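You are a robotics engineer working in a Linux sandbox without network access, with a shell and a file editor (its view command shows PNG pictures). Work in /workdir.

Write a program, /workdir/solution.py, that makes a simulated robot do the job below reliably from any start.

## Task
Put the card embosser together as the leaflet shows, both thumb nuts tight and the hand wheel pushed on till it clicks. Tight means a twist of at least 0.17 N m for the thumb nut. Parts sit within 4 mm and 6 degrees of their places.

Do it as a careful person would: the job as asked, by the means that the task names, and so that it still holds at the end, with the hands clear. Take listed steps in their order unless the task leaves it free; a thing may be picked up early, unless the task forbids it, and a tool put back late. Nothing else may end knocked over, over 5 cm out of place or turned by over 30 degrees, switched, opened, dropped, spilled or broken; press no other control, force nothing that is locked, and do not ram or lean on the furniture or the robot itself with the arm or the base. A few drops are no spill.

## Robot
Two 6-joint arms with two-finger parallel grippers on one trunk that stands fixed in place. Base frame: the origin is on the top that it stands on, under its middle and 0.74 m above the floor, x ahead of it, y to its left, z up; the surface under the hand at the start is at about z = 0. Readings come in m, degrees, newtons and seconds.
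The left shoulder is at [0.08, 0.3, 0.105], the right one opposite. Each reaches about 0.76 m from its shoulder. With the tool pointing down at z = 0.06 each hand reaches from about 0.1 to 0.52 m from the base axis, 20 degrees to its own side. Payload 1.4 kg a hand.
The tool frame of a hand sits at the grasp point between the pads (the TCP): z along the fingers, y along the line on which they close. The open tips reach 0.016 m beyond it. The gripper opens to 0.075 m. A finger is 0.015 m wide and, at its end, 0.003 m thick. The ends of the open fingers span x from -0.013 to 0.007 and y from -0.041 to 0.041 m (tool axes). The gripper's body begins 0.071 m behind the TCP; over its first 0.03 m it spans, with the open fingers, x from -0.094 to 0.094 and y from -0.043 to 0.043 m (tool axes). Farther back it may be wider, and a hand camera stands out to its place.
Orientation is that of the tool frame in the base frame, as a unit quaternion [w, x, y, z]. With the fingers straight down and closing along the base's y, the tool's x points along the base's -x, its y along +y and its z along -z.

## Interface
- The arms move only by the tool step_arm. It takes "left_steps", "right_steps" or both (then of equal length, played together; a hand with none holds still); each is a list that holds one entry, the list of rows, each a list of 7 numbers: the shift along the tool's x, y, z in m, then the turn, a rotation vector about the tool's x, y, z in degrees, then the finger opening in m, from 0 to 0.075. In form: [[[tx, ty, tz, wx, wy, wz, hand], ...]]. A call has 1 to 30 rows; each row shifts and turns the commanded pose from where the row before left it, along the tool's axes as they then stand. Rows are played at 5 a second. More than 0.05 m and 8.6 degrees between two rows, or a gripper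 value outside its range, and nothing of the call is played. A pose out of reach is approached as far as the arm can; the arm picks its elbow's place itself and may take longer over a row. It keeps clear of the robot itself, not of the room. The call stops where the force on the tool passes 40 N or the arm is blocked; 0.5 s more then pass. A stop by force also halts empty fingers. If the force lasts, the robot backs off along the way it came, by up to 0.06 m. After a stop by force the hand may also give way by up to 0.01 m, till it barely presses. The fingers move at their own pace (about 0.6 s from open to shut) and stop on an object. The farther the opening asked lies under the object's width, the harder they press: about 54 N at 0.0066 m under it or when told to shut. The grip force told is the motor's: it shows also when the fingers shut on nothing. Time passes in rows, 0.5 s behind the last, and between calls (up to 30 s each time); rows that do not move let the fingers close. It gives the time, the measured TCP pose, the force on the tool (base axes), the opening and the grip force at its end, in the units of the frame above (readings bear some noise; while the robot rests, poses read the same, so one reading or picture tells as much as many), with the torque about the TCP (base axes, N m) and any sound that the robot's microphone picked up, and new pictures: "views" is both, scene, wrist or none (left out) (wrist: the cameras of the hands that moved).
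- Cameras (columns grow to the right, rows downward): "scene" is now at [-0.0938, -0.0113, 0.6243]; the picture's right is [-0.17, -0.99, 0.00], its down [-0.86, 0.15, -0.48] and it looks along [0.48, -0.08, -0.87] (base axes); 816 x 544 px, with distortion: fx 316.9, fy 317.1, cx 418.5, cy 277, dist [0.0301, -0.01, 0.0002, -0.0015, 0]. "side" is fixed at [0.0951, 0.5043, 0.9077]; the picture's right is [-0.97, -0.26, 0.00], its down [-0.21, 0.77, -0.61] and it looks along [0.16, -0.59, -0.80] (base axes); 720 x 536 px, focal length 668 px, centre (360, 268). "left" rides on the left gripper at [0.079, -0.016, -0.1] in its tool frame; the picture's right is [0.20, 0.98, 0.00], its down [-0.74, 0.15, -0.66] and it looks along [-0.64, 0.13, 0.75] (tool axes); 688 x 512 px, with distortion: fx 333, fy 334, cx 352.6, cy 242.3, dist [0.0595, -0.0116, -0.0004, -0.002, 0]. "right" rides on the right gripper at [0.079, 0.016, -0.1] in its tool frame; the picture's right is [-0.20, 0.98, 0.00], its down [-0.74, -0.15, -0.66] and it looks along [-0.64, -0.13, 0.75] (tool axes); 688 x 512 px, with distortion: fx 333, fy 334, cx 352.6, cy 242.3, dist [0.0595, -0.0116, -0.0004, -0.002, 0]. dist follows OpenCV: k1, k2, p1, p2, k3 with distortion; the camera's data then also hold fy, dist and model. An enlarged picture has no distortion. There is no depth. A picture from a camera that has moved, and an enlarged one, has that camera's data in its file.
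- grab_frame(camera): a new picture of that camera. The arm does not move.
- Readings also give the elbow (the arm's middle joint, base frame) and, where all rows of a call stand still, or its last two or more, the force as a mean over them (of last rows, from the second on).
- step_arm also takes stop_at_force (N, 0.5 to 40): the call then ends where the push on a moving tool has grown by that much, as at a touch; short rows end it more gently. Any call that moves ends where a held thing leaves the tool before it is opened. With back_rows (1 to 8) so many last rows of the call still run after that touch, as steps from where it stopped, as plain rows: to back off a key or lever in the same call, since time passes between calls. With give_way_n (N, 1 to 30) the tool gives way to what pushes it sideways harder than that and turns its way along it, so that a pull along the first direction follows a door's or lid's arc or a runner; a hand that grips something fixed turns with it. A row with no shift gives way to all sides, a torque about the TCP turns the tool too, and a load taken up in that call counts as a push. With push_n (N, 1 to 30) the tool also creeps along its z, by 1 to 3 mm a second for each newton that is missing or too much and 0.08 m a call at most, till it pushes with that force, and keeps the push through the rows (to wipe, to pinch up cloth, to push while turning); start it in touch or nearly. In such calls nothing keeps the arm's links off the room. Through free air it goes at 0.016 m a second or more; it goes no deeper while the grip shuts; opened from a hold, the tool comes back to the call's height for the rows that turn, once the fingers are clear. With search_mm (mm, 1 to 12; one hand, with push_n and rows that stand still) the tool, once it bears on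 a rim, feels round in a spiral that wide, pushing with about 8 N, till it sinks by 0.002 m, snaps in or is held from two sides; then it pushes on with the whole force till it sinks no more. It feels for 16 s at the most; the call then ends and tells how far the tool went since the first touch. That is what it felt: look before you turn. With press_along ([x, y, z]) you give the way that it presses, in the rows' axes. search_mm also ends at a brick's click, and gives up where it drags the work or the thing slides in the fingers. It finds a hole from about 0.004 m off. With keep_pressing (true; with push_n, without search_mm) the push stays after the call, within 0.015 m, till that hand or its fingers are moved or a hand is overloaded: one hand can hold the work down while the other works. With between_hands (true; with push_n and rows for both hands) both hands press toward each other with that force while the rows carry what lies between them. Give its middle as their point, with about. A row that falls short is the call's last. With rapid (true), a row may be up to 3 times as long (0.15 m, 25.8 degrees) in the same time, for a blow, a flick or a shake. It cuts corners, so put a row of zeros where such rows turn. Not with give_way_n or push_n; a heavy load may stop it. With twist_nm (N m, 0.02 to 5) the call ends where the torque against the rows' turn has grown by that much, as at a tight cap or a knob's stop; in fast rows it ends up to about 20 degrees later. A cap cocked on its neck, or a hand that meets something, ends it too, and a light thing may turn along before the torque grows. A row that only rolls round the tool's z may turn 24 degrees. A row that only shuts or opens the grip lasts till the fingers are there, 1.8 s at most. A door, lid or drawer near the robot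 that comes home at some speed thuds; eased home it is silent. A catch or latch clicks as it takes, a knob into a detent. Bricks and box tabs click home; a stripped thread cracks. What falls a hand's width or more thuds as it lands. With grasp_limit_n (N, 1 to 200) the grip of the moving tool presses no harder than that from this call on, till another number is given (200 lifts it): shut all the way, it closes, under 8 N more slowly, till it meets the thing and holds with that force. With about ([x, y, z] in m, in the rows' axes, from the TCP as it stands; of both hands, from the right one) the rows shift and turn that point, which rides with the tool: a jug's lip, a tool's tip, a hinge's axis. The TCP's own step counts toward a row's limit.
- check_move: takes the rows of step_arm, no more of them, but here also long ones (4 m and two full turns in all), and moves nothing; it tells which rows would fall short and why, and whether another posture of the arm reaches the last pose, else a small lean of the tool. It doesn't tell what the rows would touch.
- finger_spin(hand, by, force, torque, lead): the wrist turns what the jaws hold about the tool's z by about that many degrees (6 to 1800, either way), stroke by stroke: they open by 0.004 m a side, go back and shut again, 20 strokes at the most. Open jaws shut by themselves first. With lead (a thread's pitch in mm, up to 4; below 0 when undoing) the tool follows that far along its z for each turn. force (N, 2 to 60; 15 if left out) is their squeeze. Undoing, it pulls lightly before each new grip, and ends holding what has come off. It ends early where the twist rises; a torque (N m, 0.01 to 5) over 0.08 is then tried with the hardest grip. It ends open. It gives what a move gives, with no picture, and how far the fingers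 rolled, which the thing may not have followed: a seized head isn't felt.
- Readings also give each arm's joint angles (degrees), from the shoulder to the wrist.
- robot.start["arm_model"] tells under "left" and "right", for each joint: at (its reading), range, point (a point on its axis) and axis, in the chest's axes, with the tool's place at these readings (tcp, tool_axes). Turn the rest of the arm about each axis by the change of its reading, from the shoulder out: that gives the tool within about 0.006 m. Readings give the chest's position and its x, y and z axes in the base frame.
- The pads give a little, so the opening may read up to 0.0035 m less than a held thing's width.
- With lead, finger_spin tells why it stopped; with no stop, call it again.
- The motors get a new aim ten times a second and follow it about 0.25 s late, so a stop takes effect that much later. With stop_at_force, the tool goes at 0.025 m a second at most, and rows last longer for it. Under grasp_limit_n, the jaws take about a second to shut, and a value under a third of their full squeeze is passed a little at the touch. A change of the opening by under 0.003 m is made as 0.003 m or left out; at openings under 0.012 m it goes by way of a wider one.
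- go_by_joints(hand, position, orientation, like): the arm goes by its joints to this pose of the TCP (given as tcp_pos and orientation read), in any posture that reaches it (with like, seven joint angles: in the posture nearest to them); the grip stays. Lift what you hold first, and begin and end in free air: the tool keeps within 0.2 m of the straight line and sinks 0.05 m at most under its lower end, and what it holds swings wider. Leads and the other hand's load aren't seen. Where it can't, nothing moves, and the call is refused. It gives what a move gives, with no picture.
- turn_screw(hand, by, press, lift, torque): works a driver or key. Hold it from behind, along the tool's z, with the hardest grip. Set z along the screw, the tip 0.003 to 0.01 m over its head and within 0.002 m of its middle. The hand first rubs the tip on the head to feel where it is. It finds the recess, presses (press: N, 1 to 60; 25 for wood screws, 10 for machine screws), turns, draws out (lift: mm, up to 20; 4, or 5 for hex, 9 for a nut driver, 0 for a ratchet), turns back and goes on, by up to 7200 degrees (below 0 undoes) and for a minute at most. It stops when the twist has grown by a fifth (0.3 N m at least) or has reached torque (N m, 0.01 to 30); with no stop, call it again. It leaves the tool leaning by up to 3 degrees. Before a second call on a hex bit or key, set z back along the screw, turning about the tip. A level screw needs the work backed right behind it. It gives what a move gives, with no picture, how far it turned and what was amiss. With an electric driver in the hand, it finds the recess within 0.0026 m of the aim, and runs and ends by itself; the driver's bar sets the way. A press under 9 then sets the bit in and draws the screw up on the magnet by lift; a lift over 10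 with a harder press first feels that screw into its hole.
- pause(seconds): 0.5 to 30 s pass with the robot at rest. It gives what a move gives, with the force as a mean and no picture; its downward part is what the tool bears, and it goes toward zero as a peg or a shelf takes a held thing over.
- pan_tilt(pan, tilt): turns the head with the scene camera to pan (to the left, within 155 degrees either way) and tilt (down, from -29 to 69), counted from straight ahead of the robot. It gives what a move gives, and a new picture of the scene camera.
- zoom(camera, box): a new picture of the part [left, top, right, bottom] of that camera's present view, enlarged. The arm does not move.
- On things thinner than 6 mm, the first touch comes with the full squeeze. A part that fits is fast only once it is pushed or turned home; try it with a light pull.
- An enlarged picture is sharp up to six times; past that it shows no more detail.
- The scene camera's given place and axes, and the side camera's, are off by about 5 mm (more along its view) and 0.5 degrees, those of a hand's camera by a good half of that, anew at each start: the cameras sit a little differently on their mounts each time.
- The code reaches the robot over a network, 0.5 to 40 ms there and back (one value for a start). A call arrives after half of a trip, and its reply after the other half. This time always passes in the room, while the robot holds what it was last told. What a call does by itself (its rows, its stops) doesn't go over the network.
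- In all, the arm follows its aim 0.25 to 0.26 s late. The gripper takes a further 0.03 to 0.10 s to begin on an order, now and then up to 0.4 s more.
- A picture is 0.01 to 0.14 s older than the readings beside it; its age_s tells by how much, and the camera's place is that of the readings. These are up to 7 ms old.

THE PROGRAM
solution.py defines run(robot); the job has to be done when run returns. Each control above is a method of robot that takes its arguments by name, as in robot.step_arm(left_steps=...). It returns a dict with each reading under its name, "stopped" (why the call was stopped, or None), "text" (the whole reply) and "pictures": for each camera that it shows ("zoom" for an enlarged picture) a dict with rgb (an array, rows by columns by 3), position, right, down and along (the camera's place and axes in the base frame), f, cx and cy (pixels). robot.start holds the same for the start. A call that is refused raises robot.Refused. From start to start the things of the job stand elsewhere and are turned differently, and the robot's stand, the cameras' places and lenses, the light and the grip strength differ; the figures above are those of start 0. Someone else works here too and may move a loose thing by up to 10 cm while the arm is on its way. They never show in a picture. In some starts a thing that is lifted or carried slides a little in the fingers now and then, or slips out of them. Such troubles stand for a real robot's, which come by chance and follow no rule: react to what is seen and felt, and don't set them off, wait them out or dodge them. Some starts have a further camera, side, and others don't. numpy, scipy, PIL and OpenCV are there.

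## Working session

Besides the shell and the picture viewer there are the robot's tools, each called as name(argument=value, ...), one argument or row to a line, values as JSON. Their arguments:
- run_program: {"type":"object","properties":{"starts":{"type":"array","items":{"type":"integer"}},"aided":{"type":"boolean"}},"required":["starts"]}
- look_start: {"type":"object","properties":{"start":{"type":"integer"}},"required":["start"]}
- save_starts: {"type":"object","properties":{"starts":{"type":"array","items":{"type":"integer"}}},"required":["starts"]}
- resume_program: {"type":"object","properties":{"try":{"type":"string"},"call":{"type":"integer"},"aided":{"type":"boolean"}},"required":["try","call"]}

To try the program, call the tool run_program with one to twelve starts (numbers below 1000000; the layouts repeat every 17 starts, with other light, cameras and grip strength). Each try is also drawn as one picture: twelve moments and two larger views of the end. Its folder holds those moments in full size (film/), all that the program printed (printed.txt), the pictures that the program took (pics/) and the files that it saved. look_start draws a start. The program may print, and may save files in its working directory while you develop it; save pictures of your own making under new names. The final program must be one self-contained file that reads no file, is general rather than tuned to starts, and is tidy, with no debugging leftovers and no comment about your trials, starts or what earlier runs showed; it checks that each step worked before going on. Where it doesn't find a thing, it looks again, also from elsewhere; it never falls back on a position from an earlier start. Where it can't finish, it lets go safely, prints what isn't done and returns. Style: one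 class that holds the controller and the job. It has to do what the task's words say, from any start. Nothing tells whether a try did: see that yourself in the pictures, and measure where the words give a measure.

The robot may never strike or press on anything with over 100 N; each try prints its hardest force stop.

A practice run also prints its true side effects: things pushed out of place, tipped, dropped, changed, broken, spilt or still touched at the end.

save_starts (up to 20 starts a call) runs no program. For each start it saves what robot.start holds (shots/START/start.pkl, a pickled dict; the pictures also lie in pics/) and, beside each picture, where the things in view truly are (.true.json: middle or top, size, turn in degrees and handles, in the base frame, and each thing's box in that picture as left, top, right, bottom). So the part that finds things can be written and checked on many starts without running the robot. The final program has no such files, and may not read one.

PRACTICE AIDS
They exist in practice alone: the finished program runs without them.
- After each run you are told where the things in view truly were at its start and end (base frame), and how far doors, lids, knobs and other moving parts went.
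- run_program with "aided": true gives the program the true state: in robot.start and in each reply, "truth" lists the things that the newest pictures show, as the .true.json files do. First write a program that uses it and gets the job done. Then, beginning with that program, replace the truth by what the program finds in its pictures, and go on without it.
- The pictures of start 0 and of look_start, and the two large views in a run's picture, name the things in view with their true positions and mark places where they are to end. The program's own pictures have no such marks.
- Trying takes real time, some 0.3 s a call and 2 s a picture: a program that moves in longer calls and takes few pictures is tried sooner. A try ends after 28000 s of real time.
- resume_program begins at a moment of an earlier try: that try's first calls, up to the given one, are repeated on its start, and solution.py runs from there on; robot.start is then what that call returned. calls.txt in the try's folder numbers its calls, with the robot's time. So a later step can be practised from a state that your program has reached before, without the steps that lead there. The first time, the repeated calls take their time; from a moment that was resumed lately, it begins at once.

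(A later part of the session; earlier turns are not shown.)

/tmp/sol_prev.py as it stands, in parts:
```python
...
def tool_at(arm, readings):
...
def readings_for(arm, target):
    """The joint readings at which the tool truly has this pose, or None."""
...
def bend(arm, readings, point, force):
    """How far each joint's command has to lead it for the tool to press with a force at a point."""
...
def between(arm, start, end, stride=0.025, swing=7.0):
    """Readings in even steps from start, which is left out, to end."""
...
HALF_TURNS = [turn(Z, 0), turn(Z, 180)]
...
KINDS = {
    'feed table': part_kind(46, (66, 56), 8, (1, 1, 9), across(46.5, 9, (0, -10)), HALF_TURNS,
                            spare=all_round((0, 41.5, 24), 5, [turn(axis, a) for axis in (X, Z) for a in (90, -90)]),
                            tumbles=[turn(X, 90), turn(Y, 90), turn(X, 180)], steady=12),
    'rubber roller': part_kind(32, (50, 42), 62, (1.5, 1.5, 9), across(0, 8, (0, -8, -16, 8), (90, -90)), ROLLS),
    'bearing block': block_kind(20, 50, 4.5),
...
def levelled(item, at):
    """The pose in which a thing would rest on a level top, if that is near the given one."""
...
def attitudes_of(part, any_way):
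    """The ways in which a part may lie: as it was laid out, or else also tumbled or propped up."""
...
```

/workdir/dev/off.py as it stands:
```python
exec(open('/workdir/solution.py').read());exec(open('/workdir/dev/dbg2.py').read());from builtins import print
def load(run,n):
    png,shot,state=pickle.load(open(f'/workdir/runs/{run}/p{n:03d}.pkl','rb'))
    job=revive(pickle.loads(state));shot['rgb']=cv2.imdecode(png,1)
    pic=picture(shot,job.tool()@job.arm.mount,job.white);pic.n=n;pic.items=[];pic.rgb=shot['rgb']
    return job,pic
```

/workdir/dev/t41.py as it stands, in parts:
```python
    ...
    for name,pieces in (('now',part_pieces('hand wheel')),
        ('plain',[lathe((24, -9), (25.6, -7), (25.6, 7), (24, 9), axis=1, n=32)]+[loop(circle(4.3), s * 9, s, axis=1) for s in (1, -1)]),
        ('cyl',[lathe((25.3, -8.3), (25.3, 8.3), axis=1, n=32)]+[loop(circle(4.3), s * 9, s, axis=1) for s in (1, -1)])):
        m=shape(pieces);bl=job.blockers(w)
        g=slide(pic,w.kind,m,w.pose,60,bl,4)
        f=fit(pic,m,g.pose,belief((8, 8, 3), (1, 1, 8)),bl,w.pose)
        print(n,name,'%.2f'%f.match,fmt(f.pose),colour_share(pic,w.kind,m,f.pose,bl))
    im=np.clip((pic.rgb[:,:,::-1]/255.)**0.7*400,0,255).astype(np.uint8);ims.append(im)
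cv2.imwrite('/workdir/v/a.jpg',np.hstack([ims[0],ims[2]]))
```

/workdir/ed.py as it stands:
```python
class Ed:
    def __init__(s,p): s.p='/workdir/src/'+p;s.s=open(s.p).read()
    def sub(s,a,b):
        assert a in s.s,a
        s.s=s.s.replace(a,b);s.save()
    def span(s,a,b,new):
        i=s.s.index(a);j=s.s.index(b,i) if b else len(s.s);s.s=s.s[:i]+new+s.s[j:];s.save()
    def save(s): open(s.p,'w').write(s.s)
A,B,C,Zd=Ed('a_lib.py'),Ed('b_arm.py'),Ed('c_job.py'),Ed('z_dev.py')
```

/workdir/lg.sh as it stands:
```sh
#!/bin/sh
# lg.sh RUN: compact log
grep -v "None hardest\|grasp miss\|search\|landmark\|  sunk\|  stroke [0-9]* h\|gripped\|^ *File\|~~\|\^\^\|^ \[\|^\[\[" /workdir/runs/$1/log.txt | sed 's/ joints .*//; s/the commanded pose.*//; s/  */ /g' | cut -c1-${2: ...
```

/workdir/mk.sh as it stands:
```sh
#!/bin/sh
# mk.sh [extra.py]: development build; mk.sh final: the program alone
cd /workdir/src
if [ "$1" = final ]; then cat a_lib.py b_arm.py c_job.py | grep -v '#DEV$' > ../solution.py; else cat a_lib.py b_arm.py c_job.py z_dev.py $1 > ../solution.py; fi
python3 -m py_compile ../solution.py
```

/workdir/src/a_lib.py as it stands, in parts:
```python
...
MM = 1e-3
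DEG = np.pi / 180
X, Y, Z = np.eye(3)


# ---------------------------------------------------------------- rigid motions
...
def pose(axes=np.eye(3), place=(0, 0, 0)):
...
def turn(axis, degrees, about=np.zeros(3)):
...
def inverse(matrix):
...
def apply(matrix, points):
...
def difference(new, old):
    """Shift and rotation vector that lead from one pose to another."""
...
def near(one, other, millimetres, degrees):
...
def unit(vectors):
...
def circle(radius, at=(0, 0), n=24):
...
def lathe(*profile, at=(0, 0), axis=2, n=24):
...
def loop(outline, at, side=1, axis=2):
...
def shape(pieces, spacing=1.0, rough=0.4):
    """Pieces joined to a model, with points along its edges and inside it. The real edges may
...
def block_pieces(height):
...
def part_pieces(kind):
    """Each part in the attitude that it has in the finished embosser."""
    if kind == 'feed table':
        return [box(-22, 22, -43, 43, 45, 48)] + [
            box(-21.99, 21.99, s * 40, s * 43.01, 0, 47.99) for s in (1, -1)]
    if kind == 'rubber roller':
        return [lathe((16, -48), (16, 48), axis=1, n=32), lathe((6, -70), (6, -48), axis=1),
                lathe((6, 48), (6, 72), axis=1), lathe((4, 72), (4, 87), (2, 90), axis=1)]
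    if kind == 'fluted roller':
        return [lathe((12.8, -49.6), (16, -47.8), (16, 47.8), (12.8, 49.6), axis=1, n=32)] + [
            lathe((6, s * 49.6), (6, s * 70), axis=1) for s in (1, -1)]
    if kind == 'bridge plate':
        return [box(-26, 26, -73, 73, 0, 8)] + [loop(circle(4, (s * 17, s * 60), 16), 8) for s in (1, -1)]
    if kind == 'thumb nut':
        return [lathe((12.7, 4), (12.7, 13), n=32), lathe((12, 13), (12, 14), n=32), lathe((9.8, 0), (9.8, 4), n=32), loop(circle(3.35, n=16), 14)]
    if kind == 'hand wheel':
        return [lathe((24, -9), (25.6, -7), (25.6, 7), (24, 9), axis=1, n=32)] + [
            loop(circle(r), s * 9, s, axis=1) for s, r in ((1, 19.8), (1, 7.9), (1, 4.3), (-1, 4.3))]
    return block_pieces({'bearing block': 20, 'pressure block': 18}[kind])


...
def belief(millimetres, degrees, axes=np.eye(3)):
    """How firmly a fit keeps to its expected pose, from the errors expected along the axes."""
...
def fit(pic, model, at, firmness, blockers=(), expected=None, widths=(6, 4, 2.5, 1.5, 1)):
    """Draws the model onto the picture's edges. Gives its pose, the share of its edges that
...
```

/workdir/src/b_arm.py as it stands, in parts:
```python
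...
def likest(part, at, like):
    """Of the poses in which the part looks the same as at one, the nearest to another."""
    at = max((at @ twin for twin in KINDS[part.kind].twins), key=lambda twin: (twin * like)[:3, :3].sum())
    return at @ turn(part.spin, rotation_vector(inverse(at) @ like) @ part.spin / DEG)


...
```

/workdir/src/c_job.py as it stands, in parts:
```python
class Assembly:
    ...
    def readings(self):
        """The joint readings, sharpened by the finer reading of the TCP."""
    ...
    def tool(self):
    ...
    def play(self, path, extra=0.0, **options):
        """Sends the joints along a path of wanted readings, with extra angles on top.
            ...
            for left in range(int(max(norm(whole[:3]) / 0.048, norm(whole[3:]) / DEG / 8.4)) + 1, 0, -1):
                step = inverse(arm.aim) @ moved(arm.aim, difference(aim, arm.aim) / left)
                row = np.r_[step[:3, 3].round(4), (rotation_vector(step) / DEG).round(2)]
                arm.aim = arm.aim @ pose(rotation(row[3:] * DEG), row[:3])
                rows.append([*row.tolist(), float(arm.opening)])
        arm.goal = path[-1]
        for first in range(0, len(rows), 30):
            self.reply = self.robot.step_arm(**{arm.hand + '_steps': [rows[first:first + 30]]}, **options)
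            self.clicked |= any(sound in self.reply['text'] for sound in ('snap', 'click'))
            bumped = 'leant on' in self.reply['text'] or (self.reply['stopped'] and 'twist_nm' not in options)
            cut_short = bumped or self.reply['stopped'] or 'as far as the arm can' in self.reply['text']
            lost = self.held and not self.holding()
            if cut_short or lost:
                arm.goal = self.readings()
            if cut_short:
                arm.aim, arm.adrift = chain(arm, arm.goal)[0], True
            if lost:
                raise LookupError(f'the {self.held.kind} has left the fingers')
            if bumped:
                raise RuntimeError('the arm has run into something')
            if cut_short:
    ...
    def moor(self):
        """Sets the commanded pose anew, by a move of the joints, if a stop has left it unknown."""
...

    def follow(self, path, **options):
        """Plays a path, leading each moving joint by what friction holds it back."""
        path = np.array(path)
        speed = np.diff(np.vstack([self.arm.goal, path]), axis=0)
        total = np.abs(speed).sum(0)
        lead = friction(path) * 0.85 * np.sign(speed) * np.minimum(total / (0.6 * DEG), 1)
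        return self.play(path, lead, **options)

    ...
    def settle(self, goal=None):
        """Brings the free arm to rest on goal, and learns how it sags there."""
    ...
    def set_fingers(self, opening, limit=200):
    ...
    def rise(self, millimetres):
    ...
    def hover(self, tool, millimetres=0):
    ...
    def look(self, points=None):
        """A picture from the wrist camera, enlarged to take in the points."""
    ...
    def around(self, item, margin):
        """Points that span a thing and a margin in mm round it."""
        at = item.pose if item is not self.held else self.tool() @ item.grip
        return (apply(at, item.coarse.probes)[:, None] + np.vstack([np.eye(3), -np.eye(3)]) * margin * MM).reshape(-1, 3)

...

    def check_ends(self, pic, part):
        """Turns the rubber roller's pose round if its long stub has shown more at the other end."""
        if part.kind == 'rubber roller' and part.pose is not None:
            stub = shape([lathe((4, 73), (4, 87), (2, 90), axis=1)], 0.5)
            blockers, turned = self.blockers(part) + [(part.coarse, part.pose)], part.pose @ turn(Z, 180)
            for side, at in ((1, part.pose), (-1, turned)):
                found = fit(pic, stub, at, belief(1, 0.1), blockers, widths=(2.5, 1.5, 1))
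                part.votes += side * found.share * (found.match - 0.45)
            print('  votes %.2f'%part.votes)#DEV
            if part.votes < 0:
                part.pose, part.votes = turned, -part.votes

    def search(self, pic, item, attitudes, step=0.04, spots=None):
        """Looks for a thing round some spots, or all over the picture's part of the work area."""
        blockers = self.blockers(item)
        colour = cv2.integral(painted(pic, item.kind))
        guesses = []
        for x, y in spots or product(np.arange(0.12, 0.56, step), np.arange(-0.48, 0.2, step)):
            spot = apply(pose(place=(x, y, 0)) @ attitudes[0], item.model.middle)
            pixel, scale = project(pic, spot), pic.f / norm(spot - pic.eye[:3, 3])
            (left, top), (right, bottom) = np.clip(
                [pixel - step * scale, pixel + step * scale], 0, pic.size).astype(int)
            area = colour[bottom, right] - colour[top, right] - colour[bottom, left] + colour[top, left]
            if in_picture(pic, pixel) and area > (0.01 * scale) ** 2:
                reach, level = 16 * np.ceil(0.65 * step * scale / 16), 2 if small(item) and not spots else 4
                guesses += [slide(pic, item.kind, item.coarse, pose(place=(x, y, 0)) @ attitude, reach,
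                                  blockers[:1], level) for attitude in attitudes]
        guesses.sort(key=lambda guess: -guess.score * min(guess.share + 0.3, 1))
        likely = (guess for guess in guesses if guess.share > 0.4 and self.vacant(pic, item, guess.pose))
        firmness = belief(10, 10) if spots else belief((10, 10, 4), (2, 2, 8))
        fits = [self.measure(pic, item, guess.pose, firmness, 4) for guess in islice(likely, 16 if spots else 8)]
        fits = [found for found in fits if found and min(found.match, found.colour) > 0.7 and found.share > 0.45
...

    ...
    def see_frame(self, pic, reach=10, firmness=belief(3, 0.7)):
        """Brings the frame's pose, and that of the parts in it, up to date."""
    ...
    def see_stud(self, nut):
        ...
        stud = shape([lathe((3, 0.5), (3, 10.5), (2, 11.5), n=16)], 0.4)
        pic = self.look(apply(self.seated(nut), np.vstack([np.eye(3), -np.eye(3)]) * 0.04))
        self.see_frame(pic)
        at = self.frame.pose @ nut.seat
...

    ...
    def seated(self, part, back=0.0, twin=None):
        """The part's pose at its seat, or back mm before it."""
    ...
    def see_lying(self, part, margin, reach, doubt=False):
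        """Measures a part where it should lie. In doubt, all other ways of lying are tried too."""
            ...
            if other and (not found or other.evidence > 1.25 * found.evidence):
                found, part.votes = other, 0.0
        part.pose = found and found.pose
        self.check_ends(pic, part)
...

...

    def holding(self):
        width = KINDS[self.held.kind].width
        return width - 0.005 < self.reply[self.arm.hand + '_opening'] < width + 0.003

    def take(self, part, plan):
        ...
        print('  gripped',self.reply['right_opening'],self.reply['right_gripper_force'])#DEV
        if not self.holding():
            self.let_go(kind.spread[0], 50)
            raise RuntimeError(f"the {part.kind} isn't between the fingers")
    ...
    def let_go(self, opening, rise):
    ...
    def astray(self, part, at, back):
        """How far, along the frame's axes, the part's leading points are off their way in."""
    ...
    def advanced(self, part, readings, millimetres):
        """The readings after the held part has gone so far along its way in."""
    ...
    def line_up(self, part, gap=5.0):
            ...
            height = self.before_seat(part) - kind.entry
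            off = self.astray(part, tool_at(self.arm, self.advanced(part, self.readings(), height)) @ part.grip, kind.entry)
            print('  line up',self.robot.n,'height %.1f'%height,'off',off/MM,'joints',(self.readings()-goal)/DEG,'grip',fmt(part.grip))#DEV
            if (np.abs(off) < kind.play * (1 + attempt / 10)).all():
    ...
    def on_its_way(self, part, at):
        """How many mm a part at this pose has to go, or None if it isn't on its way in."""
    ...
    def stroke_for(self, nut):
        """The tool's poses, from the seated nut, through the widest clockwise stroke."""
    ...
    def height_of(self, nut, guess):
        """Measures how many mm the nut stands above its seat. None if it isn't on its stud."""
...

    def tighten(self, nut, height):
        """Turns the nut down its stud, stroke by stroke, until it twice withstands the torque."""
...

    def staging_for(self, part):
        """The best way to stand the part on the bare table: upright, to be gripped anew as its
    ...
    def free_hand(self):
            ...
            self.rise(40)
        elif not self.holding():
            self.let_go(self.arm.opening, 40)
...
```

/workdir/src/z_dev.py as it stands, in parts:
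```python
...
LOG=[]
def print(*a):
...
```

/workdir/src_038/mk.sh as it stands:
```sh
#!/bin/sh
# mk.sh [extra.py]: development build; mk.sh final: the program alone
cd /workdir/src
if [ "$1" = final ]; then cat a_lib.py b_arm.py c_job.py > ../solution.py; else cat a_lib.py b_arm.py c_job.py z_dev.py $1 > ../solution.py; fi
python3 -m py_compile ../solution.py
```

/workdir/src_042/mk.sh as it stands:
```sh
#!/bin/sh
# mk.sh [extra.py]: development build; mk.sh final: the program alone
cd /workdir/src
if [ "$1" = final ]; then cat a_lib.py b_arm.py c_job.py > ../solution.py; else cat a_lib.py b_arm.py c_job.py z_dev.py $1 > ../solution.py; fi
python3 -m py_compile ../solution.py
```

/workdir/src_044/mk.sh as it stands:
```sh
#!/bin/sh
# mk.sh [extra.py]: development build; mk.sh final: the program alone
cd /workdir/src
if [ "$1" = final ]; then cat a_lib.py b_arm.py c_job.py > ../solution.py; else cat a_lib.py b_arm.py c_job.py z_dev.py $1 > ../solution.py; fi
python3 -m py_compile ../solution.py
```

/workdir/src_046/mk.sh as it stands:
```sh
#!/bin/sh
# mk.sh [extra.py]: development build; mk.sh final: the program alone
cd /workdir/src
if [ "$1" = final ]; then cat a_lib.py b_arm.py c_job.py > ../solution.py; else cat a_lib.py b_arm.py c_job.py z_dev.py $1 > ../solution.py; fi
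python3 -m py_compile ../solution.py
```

View /workdir/v/a.png

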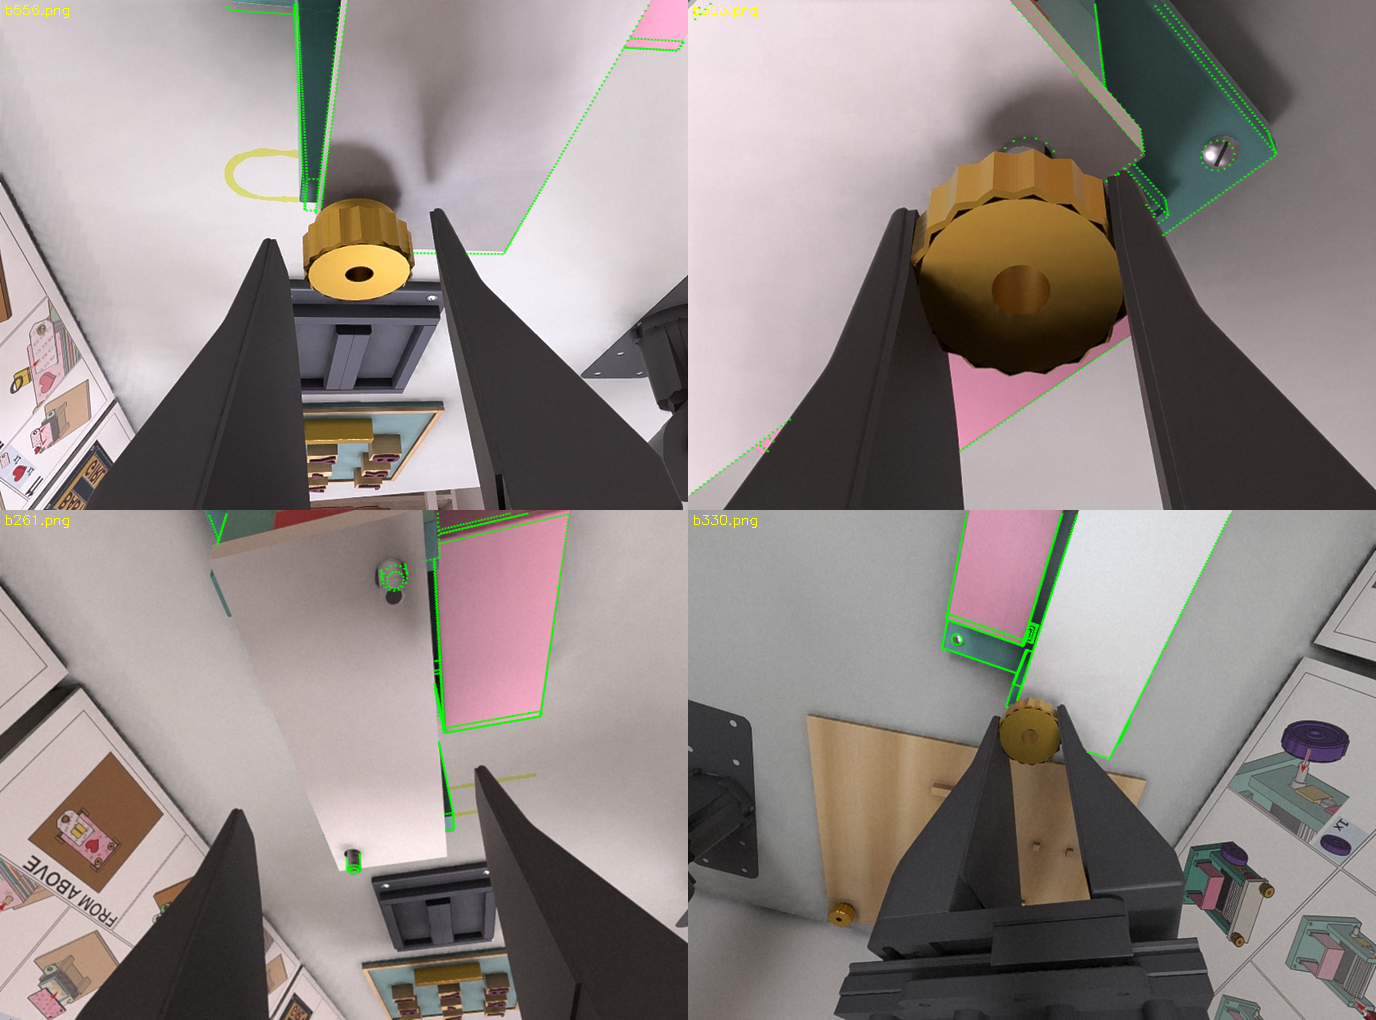

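```bash
cd /workdir; ./lg.sh 048_start107 170 | sed -n '/real [0-9]* hand wheel/,$p' | cut -c1-170 | head -30; r=runs/048_start107; ls $r/o6[3-9]* $r/o7* | xargs -n1 basename | tr '\n' ' '; python3 mont.py v/a.png 3 0.62 runs/048_start101/o568.jpg runs/048_start104/o658.jpg $r/o637.jpg $r/o658.jpg $r/o660.jpg $r/o678.jpg $r/o681.jpg $r/o712.jpg runs/048_start103/o618.jpg
```

```text
== call 635 t 1712 real 980 hand wheel
 plan hand wheel ease -3.4 [0. 4.7 7.5] [-10.2 10.2 89.6] [ 290.1 -370.2 30.7] [ 0. 0.1 -1.2]
 stage 2.3 ('[ 290.1 -367.3 37.8] [-17. 17.4 87.7]', '[187.4 -50.5 25.4] [ 0. 0. 30.2]', '[185.9 -48. 32.5] [-23. 13.2 118.5]')
 see 637 hand wheel NONE
== call 637 t 1729 real 996 hand wheel
 plan hand wheel ease -99.0 False [ 292.9 -372.6 29.8] [ -45.5 0.7 -167.3]
 stage 2.3 ('[ 296.1 -366.2 40.4] [-35.6 -7.9 -75.5]', '[187.4 -50.5 25.4] [0. 0. 0.2]', '[187.4 -56.8 36.4] [ 23.6 -23.5 88. ]')
== call 658 t 1778 real 1026 hand wheel
 plan hand wheel ease -6.4 [0. 4.3 7.6] [-7.9 7.9 89.8] [188.5 -53.3 27.3] [-175.2 -1. -38.9]
 stage 2.3 ('[189.1 -53.3 35. ] [ 4.2 3.6 90.7]', '[187.4 -50.5 25.4] [ 0. 0. 30.2]', '[187.4 -50.5 33.1] [ -0. -0. -59.8]')
== call 678 t 1822 real 1056 hand wheel
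 plan hand wheel ease 2.3 [0. 4.3 7.6] [-7.9 7.9 89.8] [174.3 -59.2 27.1] [-0.8 1.9 30.2]
 line up 696 height 3.5 off [-0.69 -0.21 -0.95]
 seen in 4.8
 push 3 2.2 [-1.1, -2.1, -1.4]
 push 3 1.3 [0.7, 2.4, -1.0]
 push 12 0.2 [0.4, 11.5, -1.0]
 ! 706 step_arm None heard: snap
 push 17 -0.7 [-0.3, 13.7, -1.5]
 placed 712 ('0.95 0.54', '[-0.1 0.5 0.8] [0.5 0. 0.3]')
The embosser is together.
== call 714 t 1932 real 1125 end
o632.jpg o635.jpg o637.jpg o639.jpg o642.jpg o644.jpg o649.jpg o658.jpg o660.jpg o663.jpg o665.jpg o669.jpg o678.jpg o681.jpg o684.jpg o686.jpg o688.jpg o693.jpg o696.jpg o698.jpg o700.jpg o702.jpg o705.jpg o712.jpg 
```

View /workdir/v/a.png

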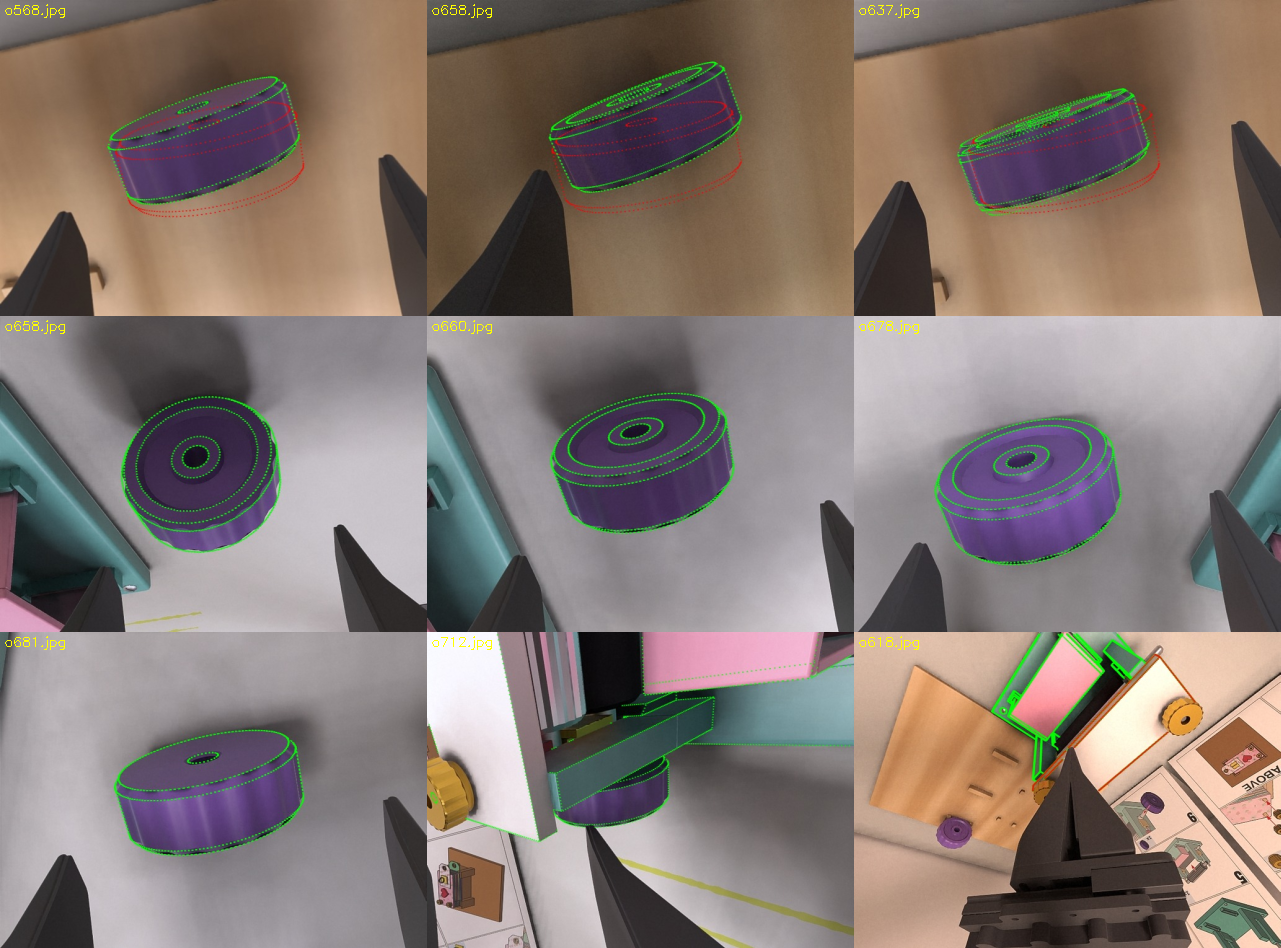

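```bash
cd /workdir; cat > /tmp/e.py <<'EOF'
from ed import *
A.sub('''        return [lathe((12.7, 4), (12.7, 13), n=32), lathe((12, 13), (12, 14), n=32), lathe((9.8, 0), (9.8, 4), n=32), loop(circle(3.35, n=16), 14)]''',
'''        return [lathe((12.7, 4), (12.7, 13), n=32), lathe((12, 13), (12, 14), n=32), lathe((9.8, 0), (9.8, 4), n=32),
                loop(circle(3.35, n=16), 14)]''')
A.sub('''            loop(circle(r), s * 9, s, axis=1) for s, r in ((1, 19.8), (1, 7.9), (1, 4.3), (-1, 4.3))]
    return block_pieces({'bearing block': 20, 'pressure block': 18}[kind])
''','''            loop(circle(4.3), s * 9, s, axis=1) for s in (1, -1)]
    return block_pieces({'bearing block': 20, 'pressure block': 18}[kind])


# What tells a part's left end from its right one: the roller's long stub and the wheel's rings.
MARKS = {'rubber roller': [lathe((4, 73), (4, 87), (2, 90), axis=1)],
         'hand wheel': [loop(circle(radius), 9.01, axis=1) for radius in (19.8, 7.9)]}
''')
C.span("    def check_ends(","    def search(",'''    def check_ends(self, pic, part):
        """Turns a part's pose round if the mark of its left end has shown more at the other one."""
        if part.kind in MARKS and part.pose is not None:
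            mark, turned = shape(MARKS[part.kind], 0.5), part.pose @ turn(Z, 180)
            blockers = self.blockers(part) + [(part.coarse, part.pose)]
            facing = abs(unit(apply(inverse(part.pose), pic.eye[:3, 3]))[1])
            plainness = np.clip(3 * (facing - 0.25), 0, 1) if part.kind == 'hand wheel' else 1
            for side, at in ((1, part.pose), (-1, turned)):
                found = fit(pic, mark, at, belief(1, 0.1), blockers, widths=(2.5, 1.5, 1))
                part.votes += side * plainness * found.share * (found.match - 0.45)
                if part.kind=='hand wheel' and found.share: print('  rings',side,'%.2f %.2f %.2f'%(facing,found.share,found.match))#DEV
            print('  votes %.2f'%part.votes)#DEV
            if part.votes < 0:
                part.pose, part.votes = turned, -part.votes

''')
C.sub('''                found, part.votes = other, 0.0
''','''                found, part.votes = other, part.votes * near(other.pose, part.pose, 30, 40)
''')
B.sub('''    at = max((at @ twin for twin in KINDS[part.kind].twins), key=lambda twin: (twin * like)[:3, :3].sum())
''','''    twins = HALF_TURNS if part.kind in MARKS else KINDS[part.kind].twins
    at = max((at @ twin for twin in twins), key=lambda twin: (twin * like)[:3, :3].sum())
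''')
B.sub('''"""Of the poses in which the part looks the same as at one, the nearest to another."""''','''"""Of the poses in which the part looks much the same as at one, the nearest to another."""''')
# strokes
C.sub('''    def follow(self, path, **options):''','''    def follow(self, path, extra=0.0, **options):''')
C.sub("return self.play(path, lead, **options)","return self.play(path, lead + extra, **options)")
C.sub('''            bumped = 'leant on' in self.reply['text'] or (self.reply['stopped'] and 'twist_nm' not in options)
            cut_short = bumped or self.reply['stopped'] or 'as far as the arm can' in self.reply['text']
            lost = self.held and not self.holding()
''','''            text, stopped = self.reply['text'], self.reply['stopped']
            bumped = 'leant on' in text or (stopped and 'left the tool' not in text and 'twist_nm' not in options)
            cut_short = bumped or stopped or 'as far as the arm can' in text
            lost = self.held and ('left the tool' in text or not self.holding(self.held))
''')
C.sub('''            self.clicked |= any(sound in self.reply['text'] for sound in ('snap', 'click'))
            text, stopped = self.reply['text'], self.reply['stopped']
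''','''            text, stopped = self.reply['text'], self.reply['stopped']
            self.clicked |= 'snap' in text or 'click' in text
''')
C.sub('''    def holding(self):
        width = KINDS[self.held.kind].width''','''    def holding(self, part):
        width = KINDS[part.kind].width''')
C.sub("        if not self.holding():\n            self.let_go(kind","        if not self.holding(part):\n            self.let_go(kind")
C.sub("elif not self.holding():","elif not self.holding(part):")
C.span("    def tighten(","    def staging_for(",'''    def twist(self, nut, path, force):
        """Grips the nut and turns it through a stroke, bearing down on it with a force.
        Gives the degrees turned and whether the torque has ended the stroke."""
        spread = KINDS[nut.kind].spread[1]
        self.set_fingers(0.0, 32)
        if not self.holding(nut):
            self.set_fingers(spread)
            nut.pose = None
            raise RuntimeError("the thumb nut isn't on its stud")
        start = self.tool()
        leads = [bend(self.arm, readings, nut.pose[:3, 3], -Z * force) for readings in path[1:-2]]
        stopped = not self.follow(path[1:], np.vstack([leads, np.zeros((2, 6))]), twist_nm=0.25)
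        turned = -difference(self.tool(), start)[5] / DEG
        if force: print('  twisted',(start-tool_at(self.arm,path[0]))[:3,3]/MM,(self.tool()-tool_at(self.arm,path[-1]))[:3,3]/MM,self.reply['right_opening'])#DEV
        if stopped: print('  stopped after %.0f'%turned,self.reply['right_moment'])#DEV
        self.set_fingers(spread)
        self.moor()
        return turned, stopped

    def tighten(self, nut, height):
        """Turns the nut down its stud, stroke by stroke, until it twice withstands the torque."""
        stroke, firm = self.stroke_for(nut), 0

        def path():
            return [readings_for(self.arm, self.seated(nut, height, np.eye(4)) @ tool) for tool in stroke]

        self.arm.opening = KINDS[nut.kind].spread[1]
        self.hover(tool_at(self.arm, path()[0]), 25)
        self.see_frame(self.look())
        self.follow(between(self.arm, self.arm.goal, path()[0], 0.008))
        for count in range(70):
            self.settle(path()[0])
            if count % 4 == 0:
                seen = self.height_of(nut, height)
                print('  stroke',count,'height %.1f'%height,seen)#DEV
                height = height if seen is None else seen
            turned, stopped = self.twist(nut, path(), 5 if count < 3 or height > 5.5 else 0)
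            firm = (firm + 1 if turned < 25 else 1) if stopped else 0
            height = max(height - turned / 360, 0)
            nut.pose = self.seated(nut, height)
            if firm == 2:
                break
            self.follow(path()[:round(turned / 5)][::-2] + path()[:1])
        seen = self.height_of(nut, 0)
        print('  final',seen)#DEV
        self.rise(30)
        nut.pose = None if seen is None else self.seated(nut, seen)
        if firm < 2:
            raise RuntimeError("the thumb nut doesn't get tight")

''')
C.sub('''        return (apply(at, item.coarse.probes)[:, None] + np.vstack([np.eye(3), -np.eye(3)]) * margin * MM).reshape(-1, 3)''','''        return (apply(at, item.coarse.probes)[:, None] + STAR * margin * MM).reshape(-1, 3)''')
C.sub("np.vstack([np.eye(3), -np.eye(3)]) * 0.04","STAR * 0.04")
A.sub("X, Y, Z = np.eye(3)\n","X, Y, Z = np.eye(3)\nSTAR = np.array([X, Y, Z, -X, -Y, -Z])\n")
C.sub('''            off = self.astray(part, tool_at(self.arm, self.advanced(part, self.readings(), height)) @ part.grip, kind.entry)
''','''            meeting = tool_at(self.arm, self.advanced(part, self.readings(), height)) @ part.grip
            off = self.astray(part, meeting, kind.entry)
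''')
EOF
python3 /tmp/e.py; ./mk.sh; cd dev; cat > t34.py <<'EOF'
import sys,glob
from off import *
import off
for s in range(100,112):
    run='048_start%d'%s
    log=open(f'/workdir/runs/{run}/log.txt').read()
    import re
    m=re.search(r'== call (\d+) .* hand wheel',log)
    ns=[int(p[-7:-4]) for p in sorted(glob.glob(f'/workdir/runs/{run}/p[0-9][0-9][0-9].pkl'))]
    first=int(re.search(r'search (\d+) hand wheel \S+ match',log).group(1))
    for n in [first]+([k for k in ns if k>int(m.group(1))] if m else []):
        job,pic=load(run,n);w=job.parts[-1]
        if job.held or (w.pose is not None and job.on_its_way(w,w.pose) is not None): continue
        off.LOG.clear();job.look=lambda *a:pic;job.quiet=1
        if w.pose is None:
            f=job.search(pic,w,attitudes_of(w,False));w.pose=f and levelled(w,f.pose);job.check_ends(pic,w)
        else: w.votes=.3;f=job.see_lying(w,25,15)
        print(s,n,f and '%.2f'%f.match,w.pose is not None and (w.pose[:3,1].round(2)),[l.strip()[:30] for l in off.LOG if 'rings' in l or 'search' in l])
EOF
python3 t34.py
```

```text
   search 19 hand wheel 0.6s match 0.90 colour 1.00 share 0.67 [ 333.8 -414.3   30.2] [-0.3  0.   0.1]
  rings 1 0.57 0.68 0.85
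  votes 0.26
100 19 0.90 [-0.  1. -0.] []
  rings -1 0.19 1.00 0.36
  votes 0.30
100 604 0.94 [-0.09  1.    0.01] []
  rings -1 0.19 1.00 0.35
  votes 0.30
100 606 0.95 [-0.1   0.99  0.01] []
  rings -1 0.26 1.00 0.32
  votes 0.30
100 609 0.98 [-0.1   1.    0.01] []
  rings -1 0.26 1.00 0.32
  votes 0.30
100 611 0.96 [-0.1   1.    0.01] []
  rings -1 0.25 1.00 0.33
  votes 0.30
100 613 0.97 [-0.09  1.    0.01] []
  rings -1 0.20 1.00 0.35
  votes 0.30
100 678 0.93 [-0.11  0.99 -0.01] []
   search 682 hand wheel 0.8s None
100 682 None False []
   search 684 hand wheel 0.7s match 0.88 colour 1.00 share 0.64 [ 334.6 -417.5   30.3] [-0.3 -0.   7.1]
  rings 1 0.58 0.65 0.85
  votes 0.26
100 684 0.88 [-0.12  0.99 -0.  ] []
  rings 1 0.57 0.67 0.93
  votes 0.60
100 685 0.88 [-0.09  1.   -0.01] []
  rings -1 0.22 1.00 0.34
  votes 0.30
100 687 0.95 [-0.11  0.99 -0.01] []
  rings -1 0.31 1.00 0.29
  votes 0.33
100 690 0.92 [-0.11  0.99 -0.01] []
  rings -1 0.31 1.00 0.31
  votes 0.33
100 692 0.94 [-0.12  0.99 -0.01] []
   search 19 hand wheel 0.7s match 0.88 colour 1.00 share 0.74 [ 340.  -416.6   30.9] [-0.6 -0.   0.6]
  rings 1 0.55 0.90 0.51
  votes 0.05
101 19 0.88 [-0.01  1.   -0.  ] []
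   search 568 hand wheel 1.5s match 0.89 colour 0.98 share 1.00 [ 340.9 -421.7   31.7] [  37.2    3.6 -168.6]
  rings -1 0.17 1.00 0.35
  votes 0.30
101 568 0.88 [-0.13  0.99  0.01] []
  rings -1 0.24 1.00 0.33
  votes 0.30
101 570 0.92 [-0.14  0.99  0.01] []
  rings -1 0.33 1.00 0.29
  votes 0.34
101 573 0.95 [-0.1   1.   -0.01] []
  rings -1 0.33 1.00 0.29
  votes 0.34
101 575 0.95 [-0.09  1.   -0.01] []
  rings -1 0.33 1.00 0.29
  votes 0.34
101 577 0.95 [-0.09  1.   -0.01] []
  rings -1 0.26 1.00 0.32
  votes 0.30
101 642 0.95 [-0.09  1.   -0.01] []
   search 645 hand wheel 0.3s None
101 645 None False []
   search 647 hand wheel 0.7s match 0.85 colour 1.00 share 0.74 [ 335.7 -421.7   30.3] [-0.5  0.   2.4]
  rings 1 0.56 0.81 0.67
  votes 0.16
101 647 0.85 [-0.04  1.   -0.  ] []
  rings -1 0.55 0.82 0.92
  votes -0.05
101 648 0.88 [-0.03  1.   -0.01] []
  rings -1 0.24 1.00 0.32
  votes 0.30
101 650 0.93 [-0.05  1.   -0.01] []
  rings -1 0.33 1.00 0.29
  votes 0.34
101 653 0.92 [-0.06  1.   -0.01] []
  rings -1 0.33 1.00 0.29
  votes 0.34
101 655 0.94 [-0.06  1.   -0.01] []
   search 19 hand wheel 0.7s match 0.86 colour 1.00 share 0.97 [ 328.2 -396.    30.2] [-0.4  0.1 -8.5]
  rings 1 0.48 1.00 0.57
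  votes 0.09
102 19 0.86 [ 0.15  0.99 -0.  ] []
   search 19 hand wheel 0.7s match 0.88 colour 1.00 share 1.00 [ 339.  -356.9   29.5] [-0.5  0.   1.3]
  rings 1 0.41 1.00 0.60
  votes 0.07
103 19 0.88 [-0.02  1.   -0.  ] []
  rings -1 0.34 1.00 0.27
  votes 0.35
103 620 0.92 [-0.03  1.   -0.02] []
  rings -1 0.43 1.00 0.02
  votes 0.54
103 623 0.92 [-0.03  1.   -0.02] []
  rings -1 0.43 1.00 0.02
  votes 0.54
103 625 0.92 [-0.02  1.   -0.02] []
   search 19 hand wheel 0.7s match 0.93 colour 1.00 share 0.73 [ 303.2 -377.3   31.3] [0. 0. 7.]
  rings 1 0.59 0.89 0.62
  votes 0.15
104 19 0.93 [-0.12  0.99  0.  ] []
  rings -1 0.14 1.00 0.40
  votes 0.30
104 658 0.91 [-0.28  0.96  0.04] []
  rings 1 0.14 1.00 0.40
  votes 0.30
104 660 0.90 [ 0.29 -0.96 -0.04] []
  rings 1 0.23 1.00 0.34
  votes 0.30
104 663 0.94 [ 0.25 -0.97  0.  ] []
   search 668 hand wheel 0.2s None
104 668 None False []
   search 670 hand wheel 0.6s match 0.90 colour 1.00 share 0.66 [ 303.6 -384.2   30.6] [-0.1 -0.  14.1]
  rings 1 0.61 0.80 0.79
  votes 0.27
104 670 0.90 [-0.24  0.97 -0.  ] []
  rings -1 0.61 0.80 0.99
  votes -0.13
104 671 0.95 [-0.22  0.97 -0.  ] []
  rings -1 0.15 1.00 0.38
  votes 0.30
104 674 0.87 [-0.25  0.97 -0.  ] []
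  rings -1 0.20 1.00 0.39
  votes 0.30
104 677 0.94 [-0.24  0.97 -0.  ] []
  rings -1 0.22 1.00 0.36
  votes 0.30
104 679 0.94 [-0.24  0.97 -0.  ] []
  rings -1 0.13 1.00 0.40
  votes 0.30
104 692 0.95 [-0.51  0.86  0.  ] []
  rings -1 0.32 1.00 0.29
  votes 0.33
104 694 0.95 [-0.51  0.86  0.01] []
  rings -1 0.43 1.00 0.03
  votes 0.53
104 697 0.89 [-0.51  0.86  0.  ] []
  rings -1 0.45 1.00 0.03
  votes 0.55
104 699 0.86 [-0.51  0.86  0.  ] []
  votes 0.30
104 701 0.87 [-0.51  0.86  0.  ] []
   search 19 hand wheel 0.8s match 0.83 colour 1.00 share 1.00 [ 335.6 -378.6   29.5] [-0.4 -0.   9. ]
  rings 1 0.44 1.00 0.44
  votes -0.01
105 19 0.83 [ 0.16 -0.99  0.  ] []
  rings -1 0.31 1.00 0.42
  votes 0.31
105 592 0.91 [-0.16  0.99 -0.02] []
  rings -1 0.41 1.00 0.17
  votes 0.43
105 595 0.93 [-0.15  0.99 -0.02] []
  rings -1 0.42 1.00 0.23
  votes 0.41
105 597 0.92 [-0.15  0.99 -0.01] []
  rings -1 0.42 1.00 0.11
  votes 0.47
105 599 0.93 [-0.15  0.99 -0.01] []
   search 19 hand wheel 0.8s match 0.87 colour 1.00 share 0.89 [ 348.4 -400.4   29.7] [-0.2 -0.  12.6]
  votes 0.00
106 19 0.87 [-0.22  0.98 -0.  ] []
  rings -1 0.32 1.00 0.27
  votes 0.34
106 611 0.89 [-0.28  0.96 -0.02] []
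  rings -1 0.42 1.00 0.26
  votes 0.40
106 614 0.93 [-0.28  0.96 -0.02] []
  rings -1 0.42 1.00 0.25
  votes 0.40
106 616 0.90 [-0.28  0.96 -0.02] []
   search 19 hand wheel 0.9s match 0.88 colour 1.00 share 0.79 [ 290.1 -370.4   30.4] [-0.6 -0.  -0.6]
  votes 0.00
107 19 0.88 [ 0.01  1.   -0.  ] []
  rings -1 0.11 1.00 0.63
  votes 0.30
107 637 0.89 [-0.1   0.99  0.05] []
  rings -1 0.77 1.00 0.96
  votes -0.21
107 639 0.86 [-0.1   0.99  0.03] []
  rings -1 0.91 1.00 0.98
  votes -0.23
107 642 0.88 [-0.1   0.99  0.03] []
  rings -1 0.90 1.00 0.98
  votes -0.23
107 644 0.89 [-0.11  0.99  0.03] []
  rings -1 0.78 1.00 0.93
  votes -0.18
107 658 0.84 [ 0.01 -1.   -0.01] []
  rings 1 0.44 1.00 0.94
  votes 0.58
107 660 0.91 [ 0.01 -1.    0.  ] []
  rings 1 0.60 1.00 0.94
  votes 0.79
107 663 0.93 [ 0.01 -1.   -0.01] []
  rings 1 0.60 1.00 0.95
  votes 0.80
107 665 0.92 [ 0.01 -1.   -0.01] []
  rings 1 0.49 1.00 0.97
  votes 0.67
107 678 0.91 [-0.5   0.86 -0.01] []
  rings -1 0.30 1.00 0.29
  votes 0.33
107 681 0.96 [-0.5   0.86  0.01] []
  rings -1 0.42 1.00 0.26
  votes 0.40
107 684 0.90 [-0.5   0.86  0.01] []
  votes 0.30
107 686 0.89 [-0.5   0.87  0.01] []
  rings -1 0.43 1.00 0.00
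  votes 0.55
107 688 0.89 [-0.5   0.86  0.01] []
   search 19 hand wheel 0.8s match 0.88 colour 1.00 share 0.85 [ 319.4 -409.2   30.4] [-0.5 -0.  -4.9]
  rings 1 0.53 0.99 0.72
  votes 0.22
108 19 0.88 [ 0.09  1.   -0.  ] []
  rings -1 0.31 1.00 0.30
  votes 0.33
108 706 0.96 [ 0.1   1.   -0.02] []
  rings -1 0.39 1.00 0.28
  votes 0.37
108 709 0.95 [ 0.09  1.   -0.02] []
  rings -1 0.40 1.00 0.28
  votes 0.38
108 711 0.93 [ 0.1   1.   -0.02] []
  rings -1 0.40 1.00 0.30
  votes 0.37
108 713 0.93 [ 0.1   1.   -0.02] []
   search 19 hand wheel 0.8s match 0.88 colour 1.00 share 1.00 [ 358.6 -375.5   29.5] [-0.4 -0.  10.6]
  rings 1 0.47 1.00 0.57
  votes 0.08
109 19 0.88 [-0.18  0.98 -0.  ] []
  rings -1 0.34 1.00 0.27
  votes 0.35
109 612 0.93 [-0.18  0.98 -0.01] []
  rings -1 0.45 1.00 0.02
  votes 0.55
109 615 0.92 [-0.18  0.98 -0.01] []
  votes 0.30
109 617 0.91 [-0.18  0.98 -0.01] []
  votes 0.30
109 619 0.93 [-0.18  0.98 -0.01] []
   search 19 hand wheel 0.8s match 0.91 colour 1.00 share 1.00 [ 350.6 -381.1   29.2] [-0.2 -0.   8.5]
  votes 0.00
110 19 0.91 [-0.15  0.99 -0.  ] []
  rings -1 0.32 1.00 0.29
  votes 0.34
110 576 0.91 [-0.15  0.99 -0.01] []
  rings -1 0.43 1.00 0.25
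  votes 0.41
110 579 0.93 [-0.15  0.99 -0.01] []
  rings -1 0.44 1.00 0.26
  votes 0.41
110 581 0.92 [-0.15  0.99 -0.01] []
   search 609 hand wheel 1.4s None
110 609 None False []
   search 19 hand wheel 0.8s match 0.88 colour 1.00 share 1.00 [ 343.9 -364.8   29.3] [-0.3  0.   0.9]
  rings 1 0.43 1.00 0.50
  votes 0.03
111 19 0.88 [-0.02  1.   -0.  ] []
  rings -1 0.32 1.00 0.27
  votes 0.34
111 691 0.95 [-0.02  1.   -0.01] []
  votes 0.30
111 694 0.94 [-0.01  1.   -0.01] []
  votes 0.30
111 696 0.92 [-0.01  1.   -0.01] []
  votes 0.30
111 698 0.92 [-0.01  1.   -0.01] []
```

```bash
cd /workdir; cat > /tmp/e.py <<'EOF'
from ed import *
C.sub("blockers = self.blockers(part) + [(part.coarse, part.pose)]\n","blockers = self.blockers(part) + [(part.coarse, part.pose) for _ in mark.solids]\n")
C.sub("            if part.votes < 0:\n","            if part.votes < -0.03:\n")
C.sub("                if part.kind=='hand wheel' and found.share: print('  rings',side,'%.2f %.2f %.2f'%(facing,found.share,found.match))#DEV\n","")
A.sub("9.01, axis=1)","9, axis=1)")
EOF
python3 /tmp/e.py; ./mk.sh; cd dev; python3 t34.py | grep -v "search\|None" | paste - - | awk '{print $2,$3,$4,$5,$7,$8}' | tr '\n' ';' | cut -c1-3000; cd ..; cp -r src src_049
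```

```text
0.26 100 19 0.90 1. -0.];0.30 100 604 0.94 1. 0.01];0.30 100 606 0.95 0.99 0.01];0.30 100 609 0.98 1. 0.01];0.30 100 611 0.96 1. 0.01];0.30 100 613 0.97 1. 0.01];0.30 100 678 0.93 0.99 -0.01];0.25 100 684 0.88 0.99 -0.;0.60 100 685 0.88 1. -0.01];0.30 100 687 0.95 0.99 -0.01];0.33 100 690 0.92 0.99 -0.01];0.33 100 692 0.94 0.99 -0.01];0.04 101 19 0.88 1. -0.;0.30 101 568 0.88 0.99 0.01];0.30 101 570 0.92 0.99 0.01];0.34 101 573 0.95 1. -0.01];0.34 101 575 0.95 1. -0.01];0.34 101 577 0.95 1. -0.01];0.30 101 642 0.95 1. -0.01];0.16 101 647 0.85 1. -0.;-0.05 101 648 0.88 1. -0.01];0.30 101 650 0.93 1. -0.01];0.34 101 653 0.92 1. -0.01];0.34 101 655 0.94 1. -0.01];-0.05 102 19 0.86 -0.99 0.;0.07 103 19 0.88 1. -0.;0.35 103 620 0.92 1. -0.02];0.53 103 623 0.92 1. -0.02];0.53 103 625 0.92 1. -0.02];0.15 104 19 0.93 0.99 0.;0.30 104 658 0.91 0.96 0.04];0.30 104 660 0.90 0.29 -0.96;0.30 104 663 0.94 0.25 -0.97;0.27 104 670 0.90 0.97 -0.;-0.13 104 671 0.95 0.97 -0.;0.30 104 674 0.87 0.97 -0.;0.30 104 677 0.94 0.97 -0.;0.30 104 679 0.94 0.97 -0.;0.30 104 692 0.95 0.86 0.;0.33 104 694 0.95 0.86 0.01];0.53 104 697 0.89 0.86 0.;0.55 104 699 0.86 0.86 0.;0.56 104 701 0.87 0.86 0.;0.00 105 19 0.83 0.99 -0.;0.31 105 592 0.91 0.99 -0.02];0.44 105 595 0.93 0.99 -0.02];0.41 105 597 0.92 0.99 -0.01];0.47 105 599 0.93 0.99 -0.01];0.16 106 19 0.87 0.98 -0.;0.34 106 611 0.89 0.96 -0.02];0.40 106 614 0.93 0.96 -0.02];0.40 106 616 0.90 0.96 -0.02];0.22 107 19 0.88 0.01 1.;0.30 107 637 0.89 0.99 0.05];-0.21 107 639 0.86 0.99 0.03];-0.23 107 642 0.88 0.99 0.03];-0.23 107 644 0.89 0.99 0.03];-0.18 107 658 0.84 0.01 -1.;0.58 107 660 0.91 0.01 -1.;0.79 107 663 0.93 0.01 -1.;0.80 107 665 0.92 0.01 -1.;0.67 107 678 0.91 0.86 -0.01];0.33 107 681 0.96 0.86 0.01];0.40 107 684 0.90 0.86 0.01];0.51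 107 686 0.89 0.87 0.01];0.51 107 688 0.89 0.86 0.01];0.22 108 19 0.88 0.09 1.;0.33 108 706 0.96 0.1 1.;0.37 108 709 0.95 0.09 1.;0.38 108 711 0.93 0.1 1.;0.37 108 713 0.93 0.1 1.;0.08 109 19 0.88 0.98 -0.;0.35 109 612 0.93 0.98 -0.01];0.55 109 615 0.92 0.98 -0.01];0.58 109 617 0.91 0.98 -0.01];0.54 109 619 0.93 0.98 -0.01];0.10 110 19 0.91 0.99 -0.;0.34 110 576 0.91 0.99 -0.01];0.41 110 579 0.93 0.99 -0.01];0.41 110 581 0.92 0.99 -0.01];0.03 111 19 0.88 1. -0.;0.34 111 691 0.95 1. -0.01];0.50 111 694 0.94 1. -0.01];0.53 111 696 0.92 1. -0.01];0.52 111 698 0.92 1. -0.01];
```

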